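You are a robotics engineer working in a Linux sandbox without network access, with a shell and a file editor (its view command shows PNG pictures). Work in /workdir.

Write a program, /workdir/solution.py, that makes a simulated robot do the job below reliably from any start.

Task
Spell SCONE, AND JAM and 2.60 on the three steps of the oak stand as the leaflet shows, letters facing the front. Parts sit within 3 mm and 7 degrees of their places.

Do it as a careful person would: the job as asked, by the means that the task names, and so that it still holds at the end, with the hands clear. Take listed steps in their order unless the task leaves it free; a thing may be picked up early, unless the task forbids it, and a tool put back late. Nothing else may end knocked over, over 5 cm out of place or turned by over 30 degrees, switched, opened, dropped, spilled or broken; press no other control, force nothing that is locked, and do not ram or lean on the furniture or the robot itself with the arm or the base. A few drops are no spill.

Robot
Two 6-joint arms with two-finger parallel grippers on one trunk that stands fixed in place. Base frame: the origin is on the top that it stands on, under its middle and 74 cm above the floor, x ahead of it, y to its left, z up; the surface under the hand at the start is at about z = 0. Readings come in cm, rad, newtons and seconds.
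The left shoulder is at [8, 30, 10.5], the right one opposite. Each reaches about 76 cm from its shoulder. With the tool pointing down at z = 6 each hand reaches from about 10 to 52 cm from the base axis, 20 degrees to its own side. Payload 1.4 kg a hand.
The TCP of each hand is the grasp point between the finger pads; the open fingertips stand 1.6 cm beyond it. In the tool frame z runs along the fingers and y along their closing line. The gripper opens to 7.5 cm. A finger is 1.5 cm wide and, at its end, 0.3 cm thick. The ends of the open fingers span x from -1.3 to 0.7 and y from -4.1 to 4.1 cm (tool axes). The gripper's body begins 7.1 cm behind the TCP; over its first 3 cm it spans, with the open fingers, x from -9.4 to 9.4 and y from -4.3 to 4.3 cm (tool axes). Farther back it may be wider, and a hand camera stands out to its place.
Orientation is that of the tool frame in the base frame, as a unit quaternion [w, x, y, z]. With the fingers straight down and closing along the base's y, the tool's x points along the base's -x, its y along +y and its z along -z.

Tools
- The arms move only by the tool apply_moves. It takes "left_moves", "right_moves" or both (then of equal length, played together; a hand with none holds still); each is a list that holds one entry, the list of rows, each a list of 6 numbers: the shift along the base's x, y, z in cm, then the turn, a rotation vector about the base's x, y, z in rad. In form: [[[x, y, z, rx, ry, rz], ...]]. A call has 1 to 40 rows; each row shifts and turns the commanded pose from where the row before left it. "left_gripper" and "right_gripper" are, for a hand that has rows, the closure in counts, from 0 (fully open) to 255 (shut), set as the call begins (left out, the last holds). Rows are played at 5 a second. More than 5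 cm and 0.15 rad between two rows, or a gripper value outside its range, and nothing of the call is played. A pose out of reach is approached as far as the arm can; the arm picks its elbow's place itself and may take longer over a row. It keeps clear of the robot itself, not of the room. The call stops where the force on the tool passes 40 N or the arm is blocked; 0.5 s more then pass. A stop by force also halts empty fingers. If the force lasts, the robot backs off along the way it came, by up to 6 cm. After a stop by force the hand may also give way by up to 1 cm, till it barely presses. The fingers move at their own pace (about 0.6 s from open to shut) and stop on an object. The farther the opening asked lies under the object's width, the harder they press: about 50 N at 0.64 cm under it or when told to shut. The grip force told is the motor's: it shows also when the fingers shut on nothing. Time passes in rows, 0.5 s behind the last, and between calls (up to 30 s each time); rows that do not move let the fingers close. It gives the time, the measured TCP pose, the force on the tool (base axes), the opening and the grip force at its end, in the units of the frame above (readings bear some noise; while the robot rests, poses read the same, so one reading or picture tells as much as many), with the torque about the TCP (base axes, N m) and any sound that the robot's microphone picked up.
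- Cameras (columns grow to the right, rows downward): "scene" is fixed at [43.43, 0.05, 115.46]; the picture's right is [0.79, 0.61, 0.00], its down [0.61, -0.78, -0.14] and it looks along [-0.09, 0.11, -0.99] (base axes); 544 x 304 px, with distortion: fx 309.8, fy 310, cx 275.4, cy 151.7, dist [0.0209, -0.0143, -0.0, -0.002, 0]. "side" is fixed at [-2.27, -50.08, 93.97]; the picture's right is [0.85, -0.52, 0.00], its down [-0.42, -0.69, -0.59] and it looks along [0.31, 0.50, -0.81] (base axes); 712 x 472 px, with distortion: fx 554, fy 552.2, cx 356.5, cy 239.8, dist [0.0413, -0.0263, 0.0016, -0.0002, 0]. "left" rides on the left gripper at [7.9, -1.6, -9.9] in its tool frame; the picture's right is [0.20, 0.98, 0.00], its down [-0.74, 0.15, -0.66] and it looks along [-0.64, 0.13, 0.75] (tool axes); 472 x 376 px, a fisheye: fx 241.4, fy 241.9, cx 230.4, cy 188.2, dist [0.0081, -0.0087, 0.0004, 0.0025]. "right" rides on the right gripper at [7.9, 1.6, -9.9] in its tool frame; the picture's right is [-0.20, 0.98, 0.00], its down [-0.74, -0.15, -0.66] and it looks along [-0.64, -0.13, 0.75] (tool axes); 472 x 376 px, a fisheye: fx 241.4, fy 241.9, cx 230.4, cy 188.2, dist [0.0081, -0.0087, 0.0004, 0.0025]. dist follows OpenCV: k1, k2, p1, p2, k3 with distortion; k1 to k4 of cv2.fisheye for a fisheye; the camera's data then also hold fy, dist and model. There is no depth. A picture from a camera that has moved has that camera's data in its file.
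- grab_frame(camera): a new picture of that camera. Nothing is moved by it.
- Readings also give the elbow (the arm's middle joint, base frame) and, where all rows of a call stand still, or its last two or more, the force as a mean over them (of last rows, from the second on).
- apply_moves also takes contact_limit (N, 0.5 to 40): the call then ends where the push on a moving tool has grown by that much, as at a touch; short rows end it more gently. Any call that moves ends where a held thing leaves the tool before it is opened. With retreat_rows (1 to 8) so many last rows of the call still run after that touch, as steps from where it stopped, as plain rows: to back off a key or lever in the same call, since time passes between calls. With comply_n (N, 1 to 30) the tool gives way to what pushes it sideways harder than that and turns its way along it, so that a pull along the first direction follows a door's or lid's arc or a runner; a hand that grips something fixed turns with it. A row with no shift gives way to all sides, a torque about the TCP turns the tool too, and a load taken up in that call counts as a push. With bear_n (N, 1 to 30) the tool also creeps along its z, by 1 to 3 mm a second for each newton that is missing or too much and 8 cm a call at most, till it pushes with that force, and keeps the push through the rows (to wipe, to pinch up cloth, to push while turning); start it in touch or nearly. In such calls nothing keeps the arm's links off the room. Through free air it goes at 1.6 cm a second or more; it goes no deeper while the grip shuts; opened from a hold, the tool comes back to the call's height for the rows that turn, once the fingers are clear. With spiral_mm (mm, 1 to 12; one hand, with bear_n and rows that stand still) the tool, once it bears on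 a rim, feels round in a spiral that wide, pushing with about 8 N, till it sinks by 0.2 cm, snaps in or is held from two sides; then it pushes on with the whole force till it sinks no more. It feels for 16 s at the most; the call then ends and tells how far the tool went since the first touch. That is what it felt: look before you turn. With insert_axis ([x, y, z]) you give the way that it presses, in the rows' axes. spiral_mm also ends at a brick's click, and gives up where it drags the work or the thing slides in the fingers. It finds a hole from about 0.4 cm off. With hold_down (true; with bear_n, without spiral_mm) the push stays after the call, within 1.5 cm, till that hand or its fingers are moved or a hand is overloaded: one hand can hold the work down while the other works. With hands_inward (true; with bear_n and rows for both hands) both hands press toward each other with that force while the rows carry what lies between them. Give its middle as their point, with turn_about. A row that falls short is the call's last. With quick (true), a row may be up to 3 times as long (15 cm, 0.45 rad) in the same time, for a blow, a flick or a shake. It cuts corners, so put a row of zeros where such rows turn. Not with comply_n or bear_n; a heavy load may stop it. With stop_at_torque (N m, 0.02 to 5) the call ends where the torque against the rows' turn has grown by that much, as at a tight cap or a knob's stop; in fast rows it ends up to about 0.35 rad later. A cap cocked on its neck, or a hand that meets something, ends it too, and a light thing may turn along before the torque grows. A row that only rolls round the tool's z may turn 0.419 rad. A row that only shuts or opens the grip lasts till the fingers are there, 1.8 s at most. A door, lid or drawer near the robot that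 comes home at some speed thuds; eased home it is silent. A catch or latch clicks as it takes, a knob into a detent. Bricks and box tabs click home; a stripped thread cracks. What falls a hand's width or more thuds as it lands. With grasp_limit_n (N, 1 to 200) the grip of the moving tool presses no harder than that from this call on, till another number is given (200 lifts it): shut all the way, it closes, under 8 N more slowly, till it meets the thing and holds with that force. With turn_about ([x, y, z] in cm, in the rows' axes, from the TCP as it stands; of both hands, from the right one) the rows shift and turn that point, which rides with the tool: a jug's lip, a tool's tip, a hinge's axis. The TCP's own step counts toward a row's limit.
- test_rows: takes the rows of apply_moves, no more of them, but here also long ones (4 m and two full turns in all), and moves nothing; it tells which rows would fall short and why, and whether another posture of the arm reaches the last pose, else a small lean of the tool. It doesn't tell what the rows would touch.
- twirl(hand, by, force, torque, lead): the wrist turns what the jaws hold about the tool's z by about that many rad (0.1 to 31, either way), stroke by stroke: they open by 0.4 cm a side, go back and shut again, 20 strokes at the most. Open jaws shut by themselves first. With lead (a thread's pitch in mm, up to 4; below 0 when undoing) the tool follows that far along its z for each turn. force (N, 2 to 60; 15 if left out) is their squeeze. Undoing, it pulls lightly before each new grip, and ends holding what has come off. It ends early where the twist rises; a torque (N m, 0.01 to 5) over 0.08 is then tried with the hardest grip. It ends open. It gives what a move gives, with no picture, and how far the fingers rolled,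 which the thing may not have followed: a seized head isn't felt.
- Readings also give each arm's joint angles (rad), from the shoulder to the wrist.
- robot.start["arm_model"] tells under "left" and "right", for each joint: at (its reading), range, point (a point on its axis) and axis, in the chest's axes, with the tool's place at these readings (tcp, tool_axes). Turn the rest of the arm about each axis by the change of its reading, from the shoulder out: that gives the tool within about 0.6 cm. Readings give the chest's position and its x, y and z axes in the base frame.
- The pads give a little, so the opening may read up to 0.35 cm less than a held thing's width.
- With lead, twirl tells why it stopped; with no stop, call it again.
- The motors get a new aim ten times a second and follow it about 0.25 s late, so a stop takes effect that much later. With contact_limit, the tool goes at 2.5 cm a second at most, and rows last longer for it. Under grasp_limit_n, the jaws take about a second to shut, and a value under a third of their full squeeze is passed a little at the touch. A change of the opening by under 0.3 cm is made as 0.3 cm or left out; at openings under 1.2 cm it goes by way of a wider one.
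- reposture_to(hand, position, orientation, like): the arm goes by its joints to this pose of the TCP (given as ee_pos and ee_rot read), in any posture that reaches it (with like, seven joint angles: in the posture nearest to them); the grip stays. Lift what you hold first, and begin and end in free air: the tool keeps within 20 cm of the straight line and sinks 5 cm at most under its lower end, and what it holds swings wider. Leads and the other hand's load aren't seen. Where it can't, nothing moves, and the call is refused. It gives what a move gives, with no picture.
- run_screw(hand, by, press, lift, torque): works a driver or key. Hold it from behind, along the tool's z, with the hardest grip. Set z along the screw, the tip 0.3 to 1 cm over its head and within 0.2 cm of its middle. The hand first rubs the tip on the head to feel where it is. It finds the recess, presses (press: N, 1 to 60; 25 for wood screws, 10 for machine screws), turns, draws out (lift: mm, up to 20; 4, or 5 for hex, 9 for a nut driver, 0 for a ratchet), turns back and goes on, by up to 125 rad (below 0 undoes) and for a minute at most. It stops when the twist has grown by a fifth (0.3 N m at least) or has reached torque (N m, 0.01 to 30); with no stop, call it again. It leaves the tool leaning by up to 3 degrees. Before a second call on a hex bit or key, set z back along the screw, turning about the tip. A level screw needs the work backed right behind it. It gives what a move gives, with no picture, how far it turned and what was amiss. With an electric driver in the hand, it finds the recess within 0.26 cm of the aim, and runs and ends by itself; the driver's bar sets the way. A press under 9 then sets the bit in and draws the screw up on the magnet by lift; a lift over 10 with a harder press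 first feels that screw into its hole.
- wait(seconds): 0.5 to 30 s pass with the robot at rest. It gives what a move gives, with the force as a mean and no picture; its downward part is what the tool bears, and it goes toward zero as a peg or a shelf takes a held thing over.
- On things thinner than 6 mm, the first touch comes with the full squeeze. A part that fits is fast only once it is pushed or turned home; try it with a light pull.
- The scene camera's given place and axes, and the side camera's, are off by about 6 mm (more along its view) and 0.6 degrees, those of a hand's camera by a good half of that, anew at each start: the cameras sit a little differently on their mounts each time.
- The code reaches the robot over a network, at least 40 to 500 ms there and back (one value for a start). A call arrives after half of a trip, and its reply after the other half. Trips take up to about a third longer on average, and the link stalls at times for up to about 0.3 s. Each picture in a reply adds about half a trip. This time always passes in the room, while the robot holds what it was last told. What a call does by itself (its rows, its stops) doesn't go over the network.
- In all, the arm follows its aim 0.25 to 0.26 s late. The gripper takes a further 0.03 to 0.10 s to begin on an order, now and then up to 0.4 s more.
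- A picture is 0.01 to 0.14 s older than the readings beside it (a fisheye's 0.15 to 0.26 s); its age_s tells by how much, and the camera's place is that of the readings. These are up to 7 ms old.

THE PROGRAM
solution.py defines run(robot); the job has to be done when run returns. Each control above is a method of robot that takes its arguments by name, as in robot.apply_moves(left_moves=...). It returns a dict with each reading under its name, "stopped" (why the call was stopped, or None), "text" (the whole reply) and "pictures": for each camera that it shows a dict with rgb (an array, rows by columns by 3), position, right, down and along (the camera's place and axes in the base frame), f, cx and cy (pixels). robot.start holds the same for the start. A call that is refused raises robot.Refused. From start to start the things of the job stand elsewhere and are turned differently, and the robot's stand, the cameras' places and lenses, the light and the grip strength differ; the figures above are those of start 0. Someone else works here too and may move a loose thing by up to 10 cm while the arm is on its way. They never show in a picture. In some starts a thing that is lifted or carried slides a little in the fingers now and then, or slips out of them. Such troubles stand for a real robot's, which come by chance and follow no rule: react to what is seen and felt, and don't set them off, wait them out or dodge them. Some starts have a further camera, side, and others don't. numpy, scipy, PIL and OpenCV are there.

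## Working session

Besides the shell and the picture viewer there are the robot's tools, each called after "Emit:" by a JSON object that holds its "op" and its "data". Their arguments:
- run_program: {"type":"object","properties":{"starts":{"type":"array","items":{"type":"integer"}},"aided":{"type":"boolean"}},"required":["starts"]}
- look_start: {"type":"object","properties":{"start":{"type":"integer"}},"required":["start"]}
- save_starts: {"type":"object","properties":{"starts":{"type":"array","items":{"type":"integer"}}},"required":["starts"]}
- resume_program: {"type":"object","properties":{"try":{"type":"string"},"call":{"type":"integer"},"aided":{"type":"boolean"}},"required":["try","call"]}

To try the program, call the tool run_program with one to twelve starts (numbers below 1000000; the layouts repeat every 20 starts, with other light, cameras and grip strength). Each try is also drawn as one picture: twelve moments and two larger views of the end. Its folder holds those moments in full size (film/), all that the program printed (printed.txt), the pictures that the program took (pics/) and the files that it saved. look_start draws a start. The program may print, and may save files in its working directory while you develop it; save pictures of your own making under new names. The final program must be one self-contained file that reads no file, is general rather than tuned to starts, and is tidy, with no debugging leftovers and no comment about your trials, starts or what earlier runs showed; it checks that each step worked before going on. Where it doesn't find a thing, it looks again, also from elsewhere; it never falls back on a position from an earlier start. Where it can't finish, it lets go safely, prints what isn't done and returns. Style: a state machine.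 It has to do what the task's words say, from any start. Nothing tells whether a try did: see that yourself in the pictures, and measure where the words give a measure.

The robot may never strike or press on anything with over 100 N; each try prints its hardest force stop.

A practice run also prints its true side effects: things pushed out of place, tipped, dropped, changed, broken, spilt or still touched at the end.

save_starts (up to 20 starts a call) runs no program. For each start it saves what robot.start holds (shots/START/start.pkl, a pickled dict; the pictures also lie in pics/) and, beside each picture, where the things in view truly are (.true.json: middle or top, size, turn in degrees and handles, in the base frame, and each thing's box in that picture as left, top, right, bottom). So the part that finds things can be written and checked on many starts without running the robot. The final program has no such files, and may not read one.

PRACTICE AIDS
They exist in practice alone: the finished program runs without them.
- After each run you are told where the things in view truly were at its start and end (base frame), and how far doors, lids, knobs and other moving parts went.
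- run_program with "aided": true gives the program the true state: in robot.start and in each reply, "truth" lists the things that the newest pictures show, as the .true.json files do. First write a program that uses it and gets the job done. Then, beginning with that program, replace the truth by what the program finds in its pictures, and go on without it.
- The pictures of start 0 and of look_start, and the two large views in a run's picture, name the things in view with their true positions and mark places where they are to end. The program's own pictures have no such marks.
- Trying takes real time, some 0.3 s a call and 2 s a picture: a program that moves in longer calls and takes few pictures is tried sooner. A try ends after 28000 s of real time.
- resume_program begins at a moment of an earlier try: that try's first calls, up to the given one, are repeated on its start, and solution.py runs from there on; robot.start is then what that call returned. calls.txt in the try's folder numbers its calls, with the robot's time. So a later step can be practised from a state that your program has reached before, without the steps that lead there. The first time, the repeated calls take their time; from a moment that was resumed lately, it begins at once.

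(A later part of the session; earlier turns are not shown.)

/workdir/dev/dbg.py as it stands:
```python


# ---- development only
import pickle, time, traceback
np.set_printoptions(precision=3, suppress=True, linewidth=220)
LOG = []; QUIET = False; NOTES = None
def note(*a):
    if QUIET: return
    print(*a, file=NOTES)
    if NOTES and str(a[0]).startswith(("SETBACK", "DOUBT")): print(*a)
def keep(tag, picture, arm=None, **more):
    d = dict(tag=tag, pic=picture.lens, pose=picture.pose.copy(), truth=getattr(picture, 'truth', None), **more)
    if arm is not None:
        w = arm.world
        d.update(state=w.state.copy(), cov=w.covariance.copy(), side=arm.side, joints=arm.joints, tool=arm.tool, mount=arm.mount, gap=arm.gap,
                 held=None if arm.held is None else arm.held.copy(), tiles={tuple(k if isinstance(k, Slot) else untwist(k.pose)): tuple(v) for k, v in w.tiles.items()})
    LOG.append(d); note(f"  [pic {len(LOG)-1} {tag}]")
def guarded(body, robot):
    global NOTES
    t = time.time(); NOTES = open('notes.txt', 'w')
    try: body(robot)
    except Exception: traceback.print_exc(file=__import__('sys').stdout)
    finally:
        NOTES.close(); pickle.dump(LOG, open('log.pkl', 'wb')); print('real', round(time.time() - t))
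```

Emit:
{"op": "run_program", "data": {"starts": [1000,1001,1002,1003,1004,1005,1006,1007,1008,1009]}}

```text
start 1000: the program ran to its end; ended at 565 s after 246 calls; force stops 0; side effects: none; picture: runs/029_start1000/film.png
truly, at the start (base frame, cm): oak letter stand middle [34.6, -4.0, 10.8], turned -171.0 degrees; letter a tile middle [45.2, 36.1, 3.8], turned -90.0 degrees; letter a tile middle [45.2, 29.9, 3.8], turned -90.0 degrees; letter c tile middle [45.2, 23.7, 3.8], turned -90.0 degrees; letter d tile middle [36.7, 36.1, 3.8], turned -90.0 degrees; letter e tile middle [36.7, 29.9, 3.8], turned -90.0 degrees; letter j tile middle [36.7, 23.7, 3.8], turned -90.0 degrees; letter m tile middle [28.2, 36.1, 3.8], turned -90.0 degrees; letter n tile middle [28.2, 29.9, 3.8], turned -90.0 degrees; letter n tile middle [28.2, 23.7, 3.8], turned -90.0 degrees; letter o tile middle [45.1, -21.9, 3.8], turned -90.0 degrees; letter s tile middle [45.1, -34.3, 3.8], turned -90.0 degrees; figure nought tile middle [36.6, -28.1, 3.8], turned -90.0 degrees; figure two tile middle [36.6, -34.3, 3.8], turned -90.0 degrees; figure six tile middle [28.1, -34.3, 3.8], turned -90.0 degrees; letter r tile middle [45.1, -28.1, 3.8], turned -90.0 degrees
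truly, at the end (base frame, cm): oak letter stand middle [34.6, -4.0, 10.8], turned -171.0 degrees; letter a tile middle [45.8, -1.7, 8.8], turned -171.0 degrees; letter a tile middle [27.0, -4.7, 8.8], turned -171.0 degrees; letter c tile middle [39.1, -8.1, 12.6], turned -171.0 degrees; letter d tile middle [38.3, -2.9, 8.8], turned -171.0 degrees; letter e tile middle [27.8, -9.9, 12.6], turned -171.0 degrees; letter j tile middle [30.7, -4.1, 8.8], turned -171.0 degrees; letter m tile middle [23.3, -5.3, 8.8], turned -171.0 degrees; letter n tile middle [42.0, -2.3, 8.8], turned -171.0 degrees; letter n tile middle [31.6, -9.3, 12.6], turned -171.0 degrees; letter o tile middle [35.3, -8.7, 12.6], turned -171.0 degrees; letter s tile middle [42.8, -7.4, 12.6], turned -171.0 degrees; figure nought tile middle [30.0, 1.1, 5.0], turned -171.0 degrees; figure two tile middle [37.4, 2.2, 5.0], turned -171.0 degrees; figure six tile middle [33.7, 1.6, 5.0], turned -171.0 degrees; figure five tile middle [28.1, -28.1, 3.8], turned -90.0 degrees
truly, parts that move: scone box left back ear turns from 90 (shut) to 0 (open) degrees: 0 at the start, 0 to 0 on the way, 0 at the end; scone box left side turns from 90 (shut) to 0 (open) degrees: 0 at the start, 0 to 0 on the way, 0 at the end

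start 1001: the program ran to its end; ended at 558 s after 260 calls; force stops 0; side effects: none; picture: runs/029_start1001/film.png
truly, at the start (base frame, cm): oak letter stand middle [34.0, 0.0, 10.8], turned -90.0 degrees; letter a tile middle [45.0, 35.2, 3.8], turned -90.0 degrees; letter a tile middle [45.0, 29.0, 3.8], turned -90.0 degrees; letter c tile middle [45.0, 22.8, 3.8], turned -90.0 degrees; letter d tile middle [36.5, 35.2, 3.8], turned -90.0 degrees; letter e tile middle [36.5, 29.0, 3.8], turned -90.0 degrees; letter j tile middle [36.5, 22.8, 3.8], turned -90.0 degrees; letter m tile middle [28.0, 35.2, 3.8], turned -90.0 degrees; letter n tile middle [28.0, 29.0, 3.8], turned -90.0 degrees; letter n tile middle [28.0, 22.8, 3.8], turned -90.0 degrees; letter o tile middle [45.0, -22.8, 3.8], turned -90.0 degrees; letter s tile middle [45.0, -35.2, 3.8], turned -90.0 degrees; figure nought tile middle [36.5, -29.0, 3.8], turned -90.0 degrees; figure two tile middle [36.5, -35.2, 3.8], turned -90.0 degrees; figure six tile middle [28.0, -35.2, 3.8], turned -90.0 degrees; letter r tile middle [45.0, -29.0, 3.8], turned -90.0 degrees
truly, at the end (base frame, cm): oak letter stand middle [34.0, 0.0, 10.8], turned -90.0 degrees; letter a tile middle [33.4, 11.4, 8.8], turned -90.0 degrees; letter a tile middle [33.5, -7.6, 8.8], turned -90.0 degrees; letter c tile middle [38.7, 3.8, 12.6], turned -90.0 degrees; letter d tile middle [33.5, 3.9, 8.8], turned -90.0 degrees; letter e tile middle [38.7, -7.5, 12.6], turned -90.0 degrees; letter j tile middle [33.5, -3.8, 8.8], turned -90.0 degrees; letter m tile middle [33.5, -11.4, 8.8], turned -89.0 degrees; letter n tile middle [38.7, -3.8, 12.6], turned -90.0 degrees; letter n tile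 middle [33.5, 7.6, 8.8], turned -90.0 degrees; letter o tile middle [38.7, 0.0, 12.6], turned -90.0 degrees; letter s tile middle [38.7, 7.5, 12.6], turned -90.0 degrees; figure nought tile middle [28.2, -3.9, 5.0], turned -90.0 degrees; figure two tile middle [28.2, 3.8, 5.0], turned -90.0 degrees; figure six tile middle [28.3, 0.0, 5.0], turned -90.0 degrees; figure five tile middle [28.0, -29.0, 3.8], turned -90.0 degrees

start 1002: the program ran to its end; ended at 574 s after 244 calls; force stops 0; side effects: none; picture: runs/029_start1002/film.png
truly, at the start (base frame, cm): oak letter stand middle [33.7, 1.3, 10.8], turned -91.0 degrees; letter a tile middle [45.1, 36.3, 3.8], turned -91.0 degrees; letter a tile middle [45.0, 30.1, 3.8], turned -91.0 degrees; letter c tile middle [44.9, 23.9, 3.8], turned -91.0 degrees; letter d tile middle [36.6, 36.4, 3.8], turned -91.0 degrees; letter e tile middle [36.5, 30.2, 3.8], turned -91.0 degrees; letter j tile middle [36.4, 24.0, 3.8], turned -91.0 degrees; letter m tile middle [28.1, 36.5, 3.8], turned -91.0 degrees; letter n tile middle [28.0, 30.3, 3.8], turned -91.0 degrees; letter n tile middle [27.9, 24.1, 3.8], turned -91.0 degrees; letter o tile middle [44.3, -21.7, 3.8], turned -91.0 degrees; letter s tile middle [44.2, -34.1, 3.8], turned -91.0 degrees; figure nought tile middle [35.8, -27.8, 3.8], turned -91.0 degrees; figure two tile middle [35.7, -34.0, 3.8], turned -91.0 degrees; figure six tile middle [27.2, -33.8, 3.8], turned -91.0 degrees; letter r tile middle [44.3, -27.9, 3.8], turned -91.0 degrees
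truly, at the end (base frame, cm): oak letter stand middle [33.7, 1.3, 10.8], turned -91.0 degrees; letter a tile middle [33.3, 12.6, 8.8], turned -91.0 degrees; letter a tile middle [33.1, -6.3, 8.8], turned -91.0 degrees; letter c tile middle [38.4, 5.0, 12.6], turned -91.0 degrees; letter d tile middle [33.2, 5.1, 8.8], turned -91.0 degrees; letter e tile middle [38.3, -6.4, 12.6], turned -91.0 degrees; letter j tile middle [33.1, -2.5, 8.8], turned -91.0 degrees; letter m tile middle [33.0, -10.1, 8.8], turned -91.0 degrees; letter n tile middle [38.3, -2.6, 12.6], turned -91.0 degrees; letter n tile middle [33.2, 8.9, 8.8], turned -91.0 degrees; letter o tile middle [38.4, 1.3, 12.6], turned -91.0 degrees; letter s tile middle [38.5, 8.8, 12.6], turned -91.0 degrees; figure nought tile middle [27.9, -2.4, 5.0], turned -91.0 degrees; figure two tile middle [28.0, 5.2, 5.0], turned -91.0 degrees; figure six tile middle [28.0, 1.4, 5.0], turned -90.0 degrees; figure five tile middle [27.3, -27.6, 3.8], turned -91.0 degrees

start 1003: the program ran to its end; ended at 608 s after 256 calls; force stops 0; side effects: none; picture: runs/029_start1003/film.png
truly, at the start (base frame, cm): oak letter stand middle [30.4, -1.6, 10.8], turned -20.0 degrees; letter a tile middle [40.0, 30.2, 3.8], turned -90.0 degrees; letter a tile middle [40.0, 24.0, 3.8], turned -90.0 degrees; letter c tile middle [40.0, 17.8, 3.8], turned -90.0 degrees; letter d tile middle [31.5, 30.2, 3.8], turned -90.0 degrees; letter e tile middle [31.5, 24.0, 3.8], turned -90.0 degrees; letter j tile middle [31.5, 17.8, 3.8], turned -90.0 degrees; letter m tile middle [23.0, 30.2, 3.8], turned -90.0 degrees; letter n tile middle [23.0, 24.0, 3.8], turned -90.0 degrees; letter n tile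 middle [23.0, 17.8, 3.8], turned -90.0 degrees; letter o tile middle [40.0, -27.8, 3.8], turned -90.0 degrees; letter s tile middle [40.0, -40.2, 3.8], turned -90.0 degrees; figure nought tile middle [31.5, -34.0, 3.8], turned -90.0 degrees; figure two tile middle [31.5, -40.2, 3.8], turned -90.0 degrees; figure six tile middle [23.0, -40.2, 3.8], turned -90.0 degrees; letter r tile middle [40.0, -34.0, 3.8], turned -90.0 degrees
truly, at the end (base frame, cm): oak letter stand middle [30.4, -1.6, 10.8], turned -20.0 degrees; letter a tile middle [19.5, 1.8, 8.8], turned -21.0 degrees; letter a tile middle [37.3, -4.7, 8.8], turned -20.0 degrees; letter c tile middle [28.4, 4.0, 12.6], turned -20.0 degrees; letter d tile middle [26.6, -0.8, 8.8], turned -20.0 degrees; letter e tile middle [39.1, 0.2, 12.6], turned -20.0 degrees; letter j tile middle [33.8, -3.4, 8.8], turned -20.0 degrees; letter m tile middle [40.9, -6.0, 8.8], turned -20.0 degrees; letter n tile middle [35.6, 1.5, 12.6], turned -20.0 degrees; letter n tile middle [23.1, 0.5, 8.8], turned -20.0 degrees; letter o tile middle [32.0, 2.8, 12.6], turned -20.0 degrees; letter s tile middle [24.9, 5.4, 12.6], turned -20.0 degrees; figure nought tile middle [32.0, -8.3, 5.0], turned -20.0 degrees; figure two tile middle [24.8, -5.7, 5.0], turned -20.0 degrees; figure six tile middle [28.4, -7.0, 5.0], turned -20.0 degrees; figure five tile middle [23.0, -34.0, 3.8], turned -90.0 degrees

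start 1004: the program ran to its end; ended at 629 s after 252 calls; force stops 0; side effects: none; picture: runs/029_start1004/film.png
truly, at the start (base frame, cm): oak letter stand middle [33.2, 4.9, 10.8], turned -91.0 degrees; letter a tile middle [45.0, 39.8, 3.8], turned -91.0 degrees; letter a tile middle [44.9, 33.6, 3.8], turned -91.0 degrees; letter c tile middle [44.7, 27.4, 3.8], turned -91.0 degrees; letter d tile middle [36.5, 40.0, 3.8], turned -91.0 degrees; letter e tile middle [36.4, 33.8, 3.8], turned -91.0 degrees; letter j tile middle [36.2, 27.6, 3.8], turned -91.0 degrees; letter m tile middle [28.0, 40.2, 3.8], turned -91.0 degrees; letter n tile middle [27.9, 34.0, 3.8], turned -91.0 degrees; letter n tile middle [27.7, 27.8, 3.8], turned -91.0 degrees; letter o tile middle [43.6, -18.2, 3.8], turned -91.0 degrees; letter s tile middle [43.3, -30.6, 3.8], turned -91.0 degrees; figure nought tile middle [34.9, -24.2, 3.8], turned -91.0 degrees; figure two tile middle [34.8, -30.4, 3.8], turned -91.0 degrees; figure six tile middle [26.3, -30.2, 3.8], turned -91.0 degrees; letter r tile middle [43.4, -24.4, 3.8], turned -91.0 degrees
truly, at the end (base frame, cm): oak letter stand middle [33.2, 4.9, 10.8], turned -91.0 degrees; letter a tile middle [32.9, 16.3, 8.8], turned -92.0 degrees; letter a tile middle [32.5, -2.7, 8.8], turned -92.0 degrees; letter c tile middle [38.0, 8.6, 12.6], turned -91.0 degrees; letter d tile middle [32.8, 8.7, 8.8], turned -92.0 degrees; letter e tile middle [37.7, -2.8, 12.6], turned -91.0 degrees; letter j tile middle [32.6, 1.1, 8.8], turned -92.0 degrees; letter m tile middle [32.4, -6.5, 8.8], turned -92.0 degrees; letter n tile middle [37.8, 0.9, 12.6], turned -91.0 degrees; letter n tile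 middle [32.9, 12.5, 8.8], turned -92.0 degrees; letter o tile middle [37.9, 4.7, 12.6], turned -91.0 degrees; letter s tile middle [38.1, 12.4, 12.6], turned -91.0 degrees; figure nought tile middle [27.3, 1.2, 5.0], turned -91.0 degrees; figure two tile middle [27.6, 8.7, 5.0], turned -91.0 degrees; figure six tile middle [27.4, 5.0, 5.0], turned -92.0 degrees; figure five tile middle [26.5, -24.0, 3.8], turned -91.0 degrees

start 1005: the program ran to its end; ended at 525 s after 239 calls; force stops 0; side effects: none; picture: runs/029_start1005/film.png
truly, at the start (base frame, cm): oak letter stand middle [35.8, 5.1, 10.8], turned -175.0 degrees; letter a tile middle [45.0, 35.2, 3.8], turned -90.0 degrees; letter a tile middle [45.0, 29.0, 3.8], turned -90.0 degrees; letter c tile middle [45.0, 22.8, 3.8], turned -90.0 degrees; letter d tile middle [36.5, 35.2, 3.8], turned -90.0 degrees; letter e tile middle [36.5, 29.0, 3.8], turned -90.0 degrees; letter j tile middle [36.5, 22.8, 3.8], turned -90.0 degrees; letter m tile middle [28.0, 35.2, 3.8], turned -90.0 degrees; letter n tile middle [28.0, 29.0, 3.8], turned -90.0 degrees; letter n tile middle [28.0, 22.8, 3.8], turned -90.0 degrees; letter o tile middle [45.0, -22.8, 3.8], turned -90.0 degrees; letter s tile middle [45.0, -35.2, 3.8], turned -90.0 degrees; figure nought tile middle [36.5, -29.0, 3.8], turned -90.0 degrees; figure two tile middle [36.5, -35.2, 3.8], turned -90.0 degrees; figure six tile middle [28.0, -35.2, 3.8], turned -90.0 degrees; letter r tile middle [45.0, -29.0, 3.8], turned -90.0 degrees
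truly, at the end (base frame, cm): oak letter stand middle [35.8, 5.1, 10.8], turned -175.0 degrees; letter a tile middle [47.1, 6.6, 8.8], turned -175.0 degrees; letter a tile middle [28.3, 4.9, 8.8], turned -175.0 degrees; letter c tile middle [40.0, 0.8, 12.6], turned -174.0 degrees; letter d tile middle [39.6, 5.9, 8.8], turned -175.0 degrees; letter e tile middle [28.7, -0.3, 12.6], turned -175.0 degrees; letter j tile middle [32.0, 5.3, 8.8], turned -175.0 degrees; letter m tile middle [24.4, 4.6, 8.8], turned -176.0 degrees; letter n tile middle [32.5, 0.1, 12.6], turned -175.0 degrees; letter n tile middle [43.3, 6.3, 8.8], turned -175.0 degrees; letter o tile middle [36.2, 0.4, 12.6], turned -175.0 degrees; letter s tile middle [43.8, 1.1, 12.6], turned -175.0 degrees; figure nought tile middle [31.6, 10.5, 5.0], turned -175.0 degrees; figure two tile middle [39.2, 11.2, 5.0], turned -175.0 degrees; figure six tile middle [35.4, 10.8, 5.0], turned -175.0 degrees; figure five tile middle [28.0, -29.0, 3.8], turned -90.0 degrees

start 1006: the program ran to its end; ended at 1323 s after 531 calls; force stops 0; side effects: none; picture: runs/029_start1006/film.png
truly, at the start (base frame, cm): oak letter stand middle [34.0, -2.0, 10.8], turned -54.0 degrees; letter a tile middle [45.0, 35.2, 3.8], turned -90.0 degrees; letter a tile middle [45.0, 29.0, 3.8], turned -90.0 degrees; letter c tile middle [45.0, 22.8, 3.8], turned -90.0 degrees; letter d tile middle [36.5, 35.2, 3.8], turned -90.0 degrees; letter e tile middle [36.5, 29.0, 3.8], turned -90.0 degrees; letter j tile middle [36.5, 22.8, 3.8], turned -90.0 degrees; letter m tile middle [28.0, 35.2, 3.8], turned -90.0 degrees; letter n tile middle [28.0, 29.0, 3.8], turned -90.0 degrees; letter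 n tile middle [28.0, 22.8, 3.8], turned -90.0 degrees; letter o tile middle [45.0, -22.8, 3.8], turned -90.0 degrees; letter s tile middle [45.0, -35.2, 3.8], turned -90.0 degrees; figure nought tile middle [36.5, -29.0, 3.8], turned -90.0 degrees; figure two tile middle [36.5, -35.2, 3.8], turned -90.0 degrees; figure six tile middle [28.0, -35.2, 3.8], turned -90.0 degrees; letter r tile middle [45.0, -29.0, 3.8], turned -90.0 degrees
truly, at the end (base frame, cm): oak letter stand middle [34.0, -2.0, 10.8], turned -54.0 degrees; letter a tile middle [26.9, 7.0, 8.8], turned -54.0 degrees; letter a tile middle [38.0, -8.5, 8.8], turned -54.0 degrees; letter c tile middle [35.6, 3.8, 12.6], turned -54.0 degrees; letter d tile middle [31.4, 0.8, 8.8], turned -54.0 degrees; letter e tile middle [42.3, -5.5, 12.6], turned -54.0 degrees; letter j tile middle [35.8, -5.4, 8.8], turned -54.0 degrees; letter m tile middle [40.3, -11.6, 8.8], turned -54.0 degrees; letter n tile middle [40.0, -2.3, 12.6], turned -54.0 degrees; letter n tile middle [29.1, 3.8, 8.8], turned -54.0 degrees; letter o tile middle [37.8, 0.7, 12.6], turned -54.0 degrees; letter s tile middle [33.4, 6.9, 12.6], turned -54.0 degrees; figure nought tile middle [31.5, -8.4, 5.0], turned -54.0 degrees; figure two tile middle [27.1, -2.3, 5.0], turned -54.0 degrees; figure six tile middle [29.3, -5.3, 5.0], turned -55.0 degrees; figure five tile middle [28.0, -29.0, 3.8], turned -90.0 degrees
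Setback in carry: the hand was stopped: stopped in row 5 (left hand): the held thing left the tool; the commanded pose is now the measured one
Setback in search: a tile C can't be found
Setback in search: a tile C can't be found
Setback in search: a tile C can't be found

start 1007: the program ran to its end; ended at 707 s after 272 calls; force stops 0; side effects: none; picture: runs/029_start1007/film.png
truly, at the start (base frame, cm): oak letter stand middle [34.9, -2.8, 10.8], turned -164.0 degrees; letter a tile middle [45.0, 35.2, 3.8], turned -90.0 degrees; letter a tile middle [45.0, 29.0, 3.8], turned -90.0 degrees; letter c tile middle [45.0, 22.8, 3.8], turned -90.0 degrees; letter d tile middle [36.5, 35.2, 3.8], turned -90.0 degrees; letter e tile middle [36.5, 29.0, 3.8], turned -90.0 degrees; letter j tile middle [36.5, 22.8, 3.8], turned -90.0 degrees; letter m tile middle [28.0, 35.2, 3.8], turned -90.0 degrees; letter n tile middle [28.0, 29.0, 3.8], turned -90.0 degrees; letter n tile middle [28.0, 22.8, 3.8], turned -90.0 degrees; letter o tile middle [45.0, -22.8, 3.8], turned -90.0 degrees; letter s tile middle [45.0, -35.2, 3.8], turned -90.0 degrees; figure nought tile middle [36.5, -29.0, 3.8], turned -90.0 degrees; figure two tile middle [36.5, -35.2, 3.8], turned -90.0 degrees; figure six tile middle [28.0, -35.2, 3.8], turned -90.0 degrees; letter r tile middle [45.0, -29.0, 3.8], turned -90.0 degrees
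truly, at the end (base frame, cm): oak letter stand middle [34.9, -2.8, 10.8], turned -164.0 degrees; letter a tile middle [45.8, 0.9, 8.8], turned -164.0 degrees; letter a tile middle [27.5, -4.4, 8.8], turned -164.0 degrees; letter c tile middle [39.9, -6.2, 12.6], turned -164.0 degrees; letter d tile middle [38.4, -1.2, 8.8], turned -164.0 degrees; letter e tile middle [29.0, -9.4, 12.6], turned -164.0 degrees; letter j tile middle [31.1, -3.4, 8.8], turned -164.0 degrees; letter m tile middle [23.8, -5.5, 8.8], turned -164.0 degrees; letter n tile middle [42.1, -0.2, 8.8], turned -164.0 degrees; letter n tile middle [32.6, -8.4, 12.6], turned -164.0 degrees; letter o tile middle [36.2, -7.3, 12.6], turned -164.0 degrees; letter s tile middle [43.6, -5.2, 12.6], turned -164.0 degrees; figure nought tile middle [29.7, 1.6, 5.0], turned -164.0 degrees; figure two tile middle [37.0, 3.8, 5.0], turned -164.0 degrees; figure six tile middle [33.4, 2.7, 5.0], turned -164.0 degrees; figure five tile middle [28.0, -29.0, 3.8], turned -90.0 degrees

start 1008: the program ran to its end; ended at 603 s after 272 calls; force stops 0; side effects: none; picture: runs/029_start1008/film.png
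truly, at the start (base frame, cm): oak letter stand middle [38.2, 3.3, 10.8], turned 100.0 degrees; letter a tile middle [45.0, 35.2, 3.8], turned -90.0 degrees; letter a tile middle [45.0, 29.0, 3.8], turned -90.0 degrees; letter c tile middle [45.0, 22.8, 3.8], turned -90.0 degrees; letter d tile middle [36.5, 35.2, 3.8], turned -90.0 degrees; letter e tile middle [36.5, 29.0, 3.8], turned -90.0 degrees; letter j tile middle [36.5, 22.8, 3.8], turned -90.0 degrees; letter m tile middle [28.0, 35.2, 3.8], turned -90.0 degrees; letter n tile middle [28.0, 29.0, 3.8], turned -90.0 degrees; letter n tile middle [28.0, 22.8, 3.8], turned -90.0 degrees; letter o tile middle [45.0, -22.8, 3.8], turned -90.0 degrees; letter s tile middle [45.0, -35.2, 3.8], turned -90.0 degrees; figure nought tile middle [36.5, -29.0, 3.8], turned -90.0 degrees; figure two tile middle [36.5, -35.2, 3.8], turned -90.0 degrees; figure six tile middle [28.0, -35.2, 3.8], turned -90.0 degrees; letter r tile middle [45.0, -29.0, 3.8], turned -90.0 degrees
truly, at the end (base frame, cm): oak letter stand middle [38.2, 3.3, 10.8], turned 100.0 degrees; letter a tile middle [40.8, -7.8, 8.8], turned 100.0 degrees; letter a tile middle [37.4, 10.8, 8.8], turned 100.0 degrees; letter c tile middle [34.3, -1.3, 12.6], turned 100.0 degrees; letter d tile middle [39.4, -0.3, 8.8], turned 100.0 degrees; letter e tile middle [32.3, 9.9, 12.6], turned 100.0 degrees; letter j tile middle [38.0, 7.2, 8.8], turned 100.0 degrees; letter m tile middle [36.7, 14.6, 8.8], turned 100.0 degrees; letter n tile middle [32.9, 6.3, 12.6], turned 100.0 degrees; letter n tile middle [40.0, -4.1, 8.8], turned 100.0 degrees; letter o tile middle [33.6, 2.5, 12.6], turned 100.0 degrees; letter s tile middle [34.9, -5.0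, 12.6], turned 100.0 degrees; figure nought tile middle [43.2, 8.0, 5.0], turned 100.0 degrees; figure two tile middle [44.6, 0.6, 5.0], turned 100.0 degrees; figure six tile middle [43.9, 4.3, 5.0], turned 100.0 degrees; figure five tile middle [28.0, -29.0, 3.8], turned -90.0 degrees

start 1009: the program ran to its end; ended at 775 s after 296 calls; force stops 0; side effects: none; picture: runs/029_start1009/film.png
truly, at the start (base frame, cm): oak letter stand middle [29.0, 10.0, 10.8], turned -90.0 degrees; letter a tile middle [40.0, 45.2, 3.8], turned -90.0 degrees; letter a tile middle [40.0, 39.0, 3.8], turned -90.0 degrees; letter c tile middle [40.0, 32.8, 3.8], turned -90.0 degrees; letter d tile middle [31.5, 45.2, 3.8], turned -90.0 degrees; letter e tile middle [31.5, 39.0, 3.8], turned -90.0 degrees; letter j tile middle [31.5, 32.8, 3.8], turned -90.0 degrees; letter m tile middle [23.0, 45.2, 3.8], turned -90.0 degrees; letter n tile middle [23.0, 39.0, 3.8], turned -90.0 degrees; letter n tile middle [23.0, 32.8, 3.8], turned -90.0 degrees; letter o tile middle [40.0, -12.8, 3.8], turned -90.0 degrees; letter s tile middle [40.0, -25.2, 3.8], turned -90.0 degrees; figure nought tile middle [31.5, -19.0, 3.8], turned -90.0 degrees; figure two tile middle [31.5, -25.2, 3.8], turned -90.0 degrees; figure six tile middle [23.0, -25.2, 3.8], turned -90.0 degrees; letter r tile middle [40.0, -19.0, 3.8], turned -90.0 degrees
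truly, at the end (base frame, cm): oak letter stand middle [29.0, 10.0, 10.8], turned -90.0 degrees; letter a tile middle [28.5, 21.4, 8.8], turned -90.0 degrees; letter a tile middle [28.5, 2.4, 8.8], turned -90.0 degrees; letter c tile middle [33.7, 13.8, 12.6], turned -90.0 degrees; letter d tile middle [28.5, 13.8, 8.8], turned -90.0 degrees; letter e tile middle [33.7, 2.4, 12.6], turned -90.0 degrees; letter j tile middle [28.5, 6.2, 8.8], turned -90.0 degrees; letter m tile middle [28.5, -1.4, 8.8], turned -90.0 degrees; letter n tile middle [28.5, 17.6, 8.8], turned -91.0 degrees; letter n tile middle [33.7, 6.2, 12.6], turned -90.0 degrees; letter o tile middle [33.7, 10.0, 12.6], turned -90.0 degrees; letter s tile middle [33.7, 17.6, 12.6], turned -90.0 degrees; figure nought tile middle [23.2, 6.2, 5.0], turned -90.0 degrees; figure two tile middle [23.2, 13.8, 5.0], turned -90.0 degrees; figure six tile middle [23.2, 10.0, 5.0], turned -90.0 degrees; figure five tile middle [23.0, -19.0, 3.8], turned -90.0 degrees
```

```bash
cd /workdir; md5sum solution.py; cat > dev/measure.py <<'EOF'
import numpy as np,sys
# start: stand x y yaw; then x y yaw of A A C D E J M N N O S 0 2 6 as listed after the run
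D={
1000:"34.6 -4.0 -171 45.8 -1.7 27.0 -4.7 39.1 -8.1 38.3 -2.9 27.8 -9.9 30.7 -4.1 23.3 -5.3 42.0 -2.3 31.6 -9.3 35.3 -8.7 42.8 -7.4 30.0 1.1 37.4 2.2 33.7 1.6",
1001:"34.0 0.0 -90 33.4 11.4 33.5 -7.6 38.7 3.8 33.5 3.9 38.7 -7.5 33.5 -3.8 33.5 -11.4 38.7 -3.8 33.5 7.6 38.7 0.0 38.7 7.5 28.2 -3.9 28.2 3.8 28.3 0.0",
1002:"33.7 1.3 -91 33.3 12.6 33.1 -6.3 38.4 5.0 33.2 5.1 38.3 -6.4 33.1 -2.5 33.0 -10.1 38.3 -2.6 33.2 8.9 38.4 1.3 38.5 8.8 27.9 -2.4 28.0 5.2 28.0 1.4",
1003:"30.4 -1.6 -20 19.5 1.8 37.3 -4.7 28.4 4.0 26.6 -0.8 39.1 0.2 33.8 -3.4 40.9 -6.0 35.6 1.5 23.1 0.5 32.0 2.8 24.9 5.4 32.0 -8.3 24.8 -5.7 28.4 -7.0",
1004:"33.2 4.9 -91 32.9 16.3 32.5 -2.7 38.0 8.6 32.8 8.7 37.7 -2.8 32.6 1.1 32.4 -6.5 37.8 0.9 32.9 12.5 37.9 4.7 38.1 12.4 27.3 1.2 27.6 8.7 27.4 5.0",
1005:"35.8 5.1 -175 47.1 6.6 28.3 4.9 40.0 0.8 39.6 5.9 28.7 -0.3 32.0 5.3 24.4 4.6 32.5 0.1 43.3 6.3 36.2 0.4 43.8 1.1 31.6 10.5 39.2 11.2 35.4 10.8",
1006:"34.0 -2.0 -54 26.9 7.0 38.0 -8.5 35.6 3.8 31.4 0.8 42.3 -5.5 35.8 -5.4 40.3 -11.6 40.0 -2.3 29.1 3.8 37.8 0.7 33.4 6.9 31.5 -8.4 27.1 -2.3 29.3 -5.3",
1007:"34.9 -2.8 -164 45.8 0.9 27.5 -4.4 39.9 -6.2 38.4 -1.2 29.0 -9.4 31.1 -3.4 23.8 -5.5 42.1 -0.2 32.6 -8.4 36.2 -7.3 43.6 -5.2 29.7 1.6 37.0 3.8 33.4 2.7",
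1008:"38.2 3.3 100 40.8 -7.8 37.4 10.8 34.3 -1.3 39.4 -0.3 32.3 9.9 38.0 7.2 36.7 14.6 32.9 6.3 40.0 -4.1 33.6 2.5 34.9 -5.0 43.2 8.0 44.6 0.6 43.9 4.3",
1009:"29.0 10.0 -90 28.5 21.4 28.5 2.4 33.7 13.8 28.5 13.8 33.7 2.4 28.5 6.2 28.5 -1.4 28.5 17.6 33.7 6.2 33.7 10.0 33.7 17.6 23.2 6.2 23.2 13.8 23.2 10.0"}
G=[(g,(k-3)*3.8,y) for t,y in ((" SCONE ",4.7),("AND JAM",-.5),("  260  ",-5.7)) for k,g in enumerate(t) if g!=' ']
for s,t in D.items():
    v=np.array(t.split(),float); a=np.radians(v[2]); R=np.array([[np.cos(a),-np.sin(a)],[np.sin(a),np.cos(a)]])
    P=(v[3:].reshape(-1,2)-v[:2])@R
    e=[min(np.hypot(*(p-(x,y))) for p,h in zip(P,"AACDEJMNNOS026") if h==g) for g,x,y in G]
    print(s,'worst %.1f mm'%(10*max(e)))
EOF
python3 dev/measure.py; ls runs/029_start1006/pics | grep -c png; ls runs/029_start1006/film
```

```text
9bf9f71b5008bb676d648db444b87c8a  solution.py
1000 worst 0.8 mm
1001 worst 1.4 mm
1002 worst 1.5 mm
1003 worst 1.2 mm
1004 worst 1.3 mm
1005 worst 1.4 mm
1006 worst 1.2 mm
1007 worst 1.1 mm
1008 worst 1.4 mm
1009 worst 1.0 mm
203
00_0s.png
01_40s.png
02_79s.png
03_122s.png
04_187s.png
05_278s.png
06_401s.png
07_574s.png
08_805s.png
09_954s.png
10_1123s.png
11_1323s.png
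```

View /workdir/runs/029_start1006/film.png

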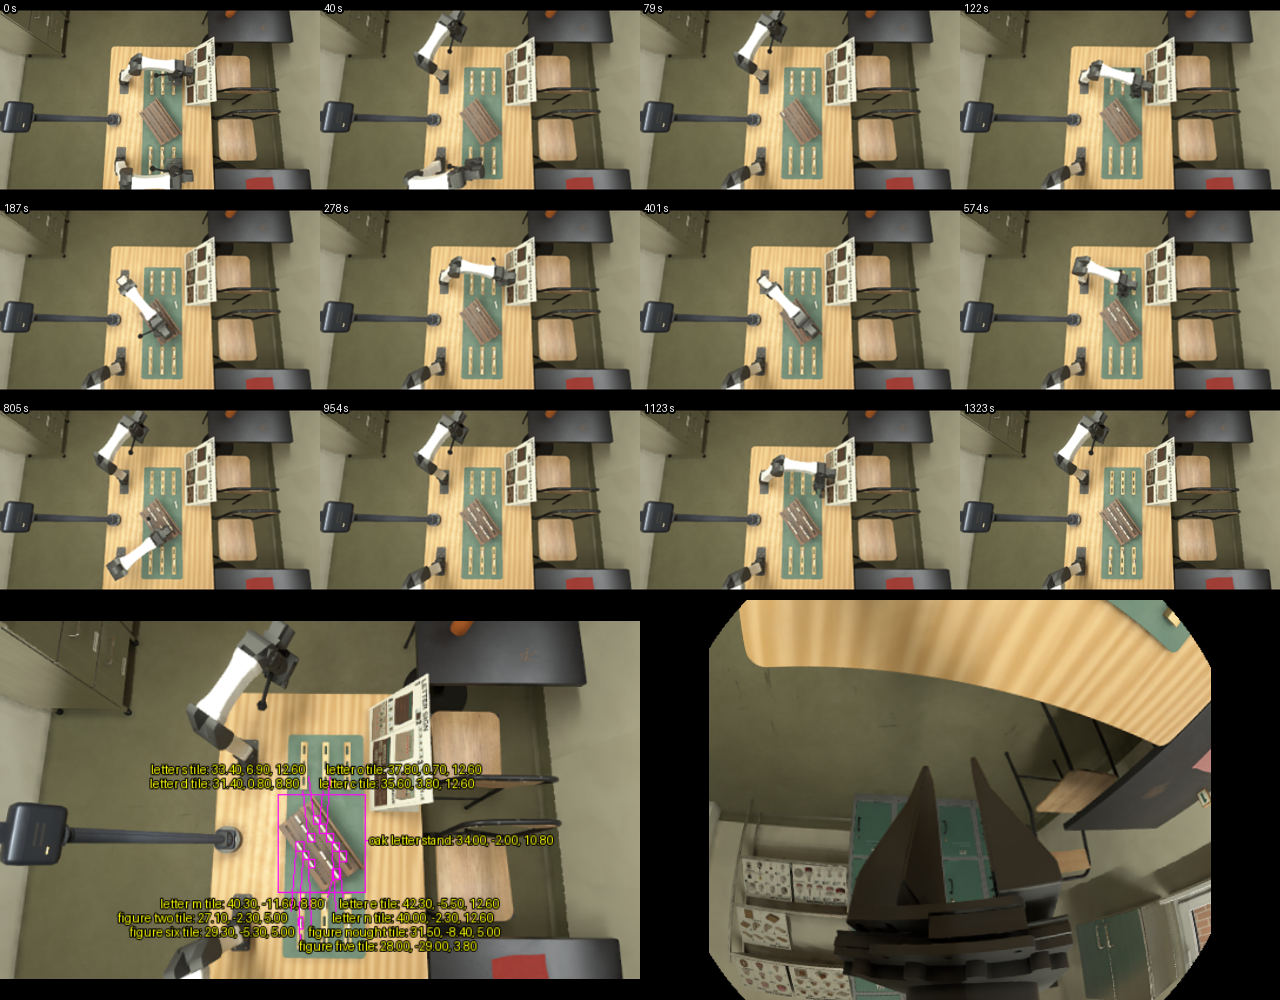

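```bash
cd /workdir; md5sum solution.py; wc -l solution.py; ls runs | tail -15; ls runs/029_start1006; cat runs/029_start1006/printed.txt | head -50
```

```text
9bf9f71b5008bb676d648db444b87c8a  solution.py
2270 solution.py
027_start608
027_start615
027_start618
027_start619
028_start608
029_start1000
029_start1001
029_start1002
029_start1003
029_start1004
029_start1005
029_start1006
029_start1007
029_start1008
029_start1009
calls.txt
film
film.png
pics
printed.txt
solution.py
Setback in carry: the hand was stopped: stopped in row 5 (left hand): the held thing left the tool; the commanded pose is now the measured one
Setback in search: a tile C can't be found
Setback in search: a tile C can't be found
Setback in search: a tile C can't be found
```

```bash
cd /workdir; ls src dev; wc -l src/*; ls runs/029_start1006/pics | wc -l; ls runs/029_start1006/pics | head -20; head -5 runs/029_start1006/calls.txt | cut -c1-200; wc -l runs/029_start1006/calls.txt; cat dev/build.sh dev/final.sh dev/n.sh
```

```text
dev:
a_gather.py
a_self.py
a_self2.py
a_self3.py
a_self4.py
a_tab.py
ba.py
base.py
build.sh
c1.py
c2.py
c_data.py
c_fit.py
c_plot.py
cls.py
dbg.py
e1.py
e2.py
e3.py
ed.py
episodes.pkl
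ex.py
fake.py
feas.py
final.sh
fit1.pkl
g1.py
g2.py
g3.py
g4.py
g5.py
held.pkl
kin.py
l1.py
l2.py
l3.py
l4.py
lib.py
lock.pkl
measure.py
mkfont.py
n.sh
ov.py
sheet.py
show.py
split.py
t_all.py
t_blob.py
t_coarse.py
t_col.py
t_col2.py
t_ep.py
t_find.py
t_fitroute.py
t_held.py
t_lock.py
t_loose.py
t_mt.py
t_over.py
t_path.py
t_read.py
t_replay.py
t_rescue.py
t_route.py
t_shove.py
t_slide.py
t_view.py
t_view2.py
tba.py
truth.py
undef.py
v_ep.py
v_find.py
v_find2.py
v_held.py
v_like.py
v_loose.py
v_pics.py
v_wire.py
vis0.py
x_data.py
x_drop.py
x_drop2.py
x_drop3.py
x_over.py
x_pocket.py
x_survey.py
x_test.py
zoom.py

src:
a_geometry.py
b_shapes.py
c_vision.py
c_wglyphs.py
d_world.py
d_xloose.py
e_plan.py
f_arm.py
g_job.py
   143 src/a_geometry.py
   238 src/b_shapes.py
   218 src/c_vision.py
   115 src/c_wglyphs.py
   140 src/d_world.py
   229 src/d_xloose.py
   414 src/e_plan.py
   260 src/f_arm.py
   554 src/g_job.py
  2311 total
406
000_left.json
000_left.png
000_right.json
000_right.png
000_scene.json
000_scene.png
000_side.json
000_side.png
001_scene.json
001_scene.png
006_left.json
006_left.png
009_left.json
009_left.png
011_left.json
011_left.png
015_right.json
015_right.png
018_right.json
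018_right.png
1 0.3 s grab_frame
2 6.8 s apply_moves
3 15.0 s apply_moves
4 15.2 s grab_frame
5 24.5 s apply_moves
531 runs/029_start1006/calls.txt
#!/bin/bash
cd /workdir; cat src/*.py dev/dbg.py $1 > solution.py; python3 -c "import ast;ast.parse(open('solution.py').read())"
#!/bin/bash
# the final, self-contained program: the sources without their development lines
cd /workdir; cat src/*.py | grep -v '# dbg$' > solution.py
python3 - <<'PY'
import re,ast
s=open('/workdir/solution.py').read()
s=re.sub(r'\n*\n(# -{20,} )',r'\n\n\n\1',s)
open('/workdir/solution.py','w').write(s); ast.parse(s)
print(len(s.splitlines()),'lines; long:',sum(len(l)>100 for l in s.splitlines()))
PY
python3 dev/undef.py solution.py
#!/bin/bash
# compact notes: n.sh RUN
grep -n "STATE\|=====\|setback\|FOUND\|examine\|   find\|shoved\|SLID\|SHIFT\|JOLT\|DOUBT\|LOOKING\|SEAT\|   SET\|stopped" runs/$1/notes.txt | grep -v "STATE choose\|STATE regroup" | sed 's/Slot(owner=//; s/  */ /g' | cut -c1-${2:-130}
```

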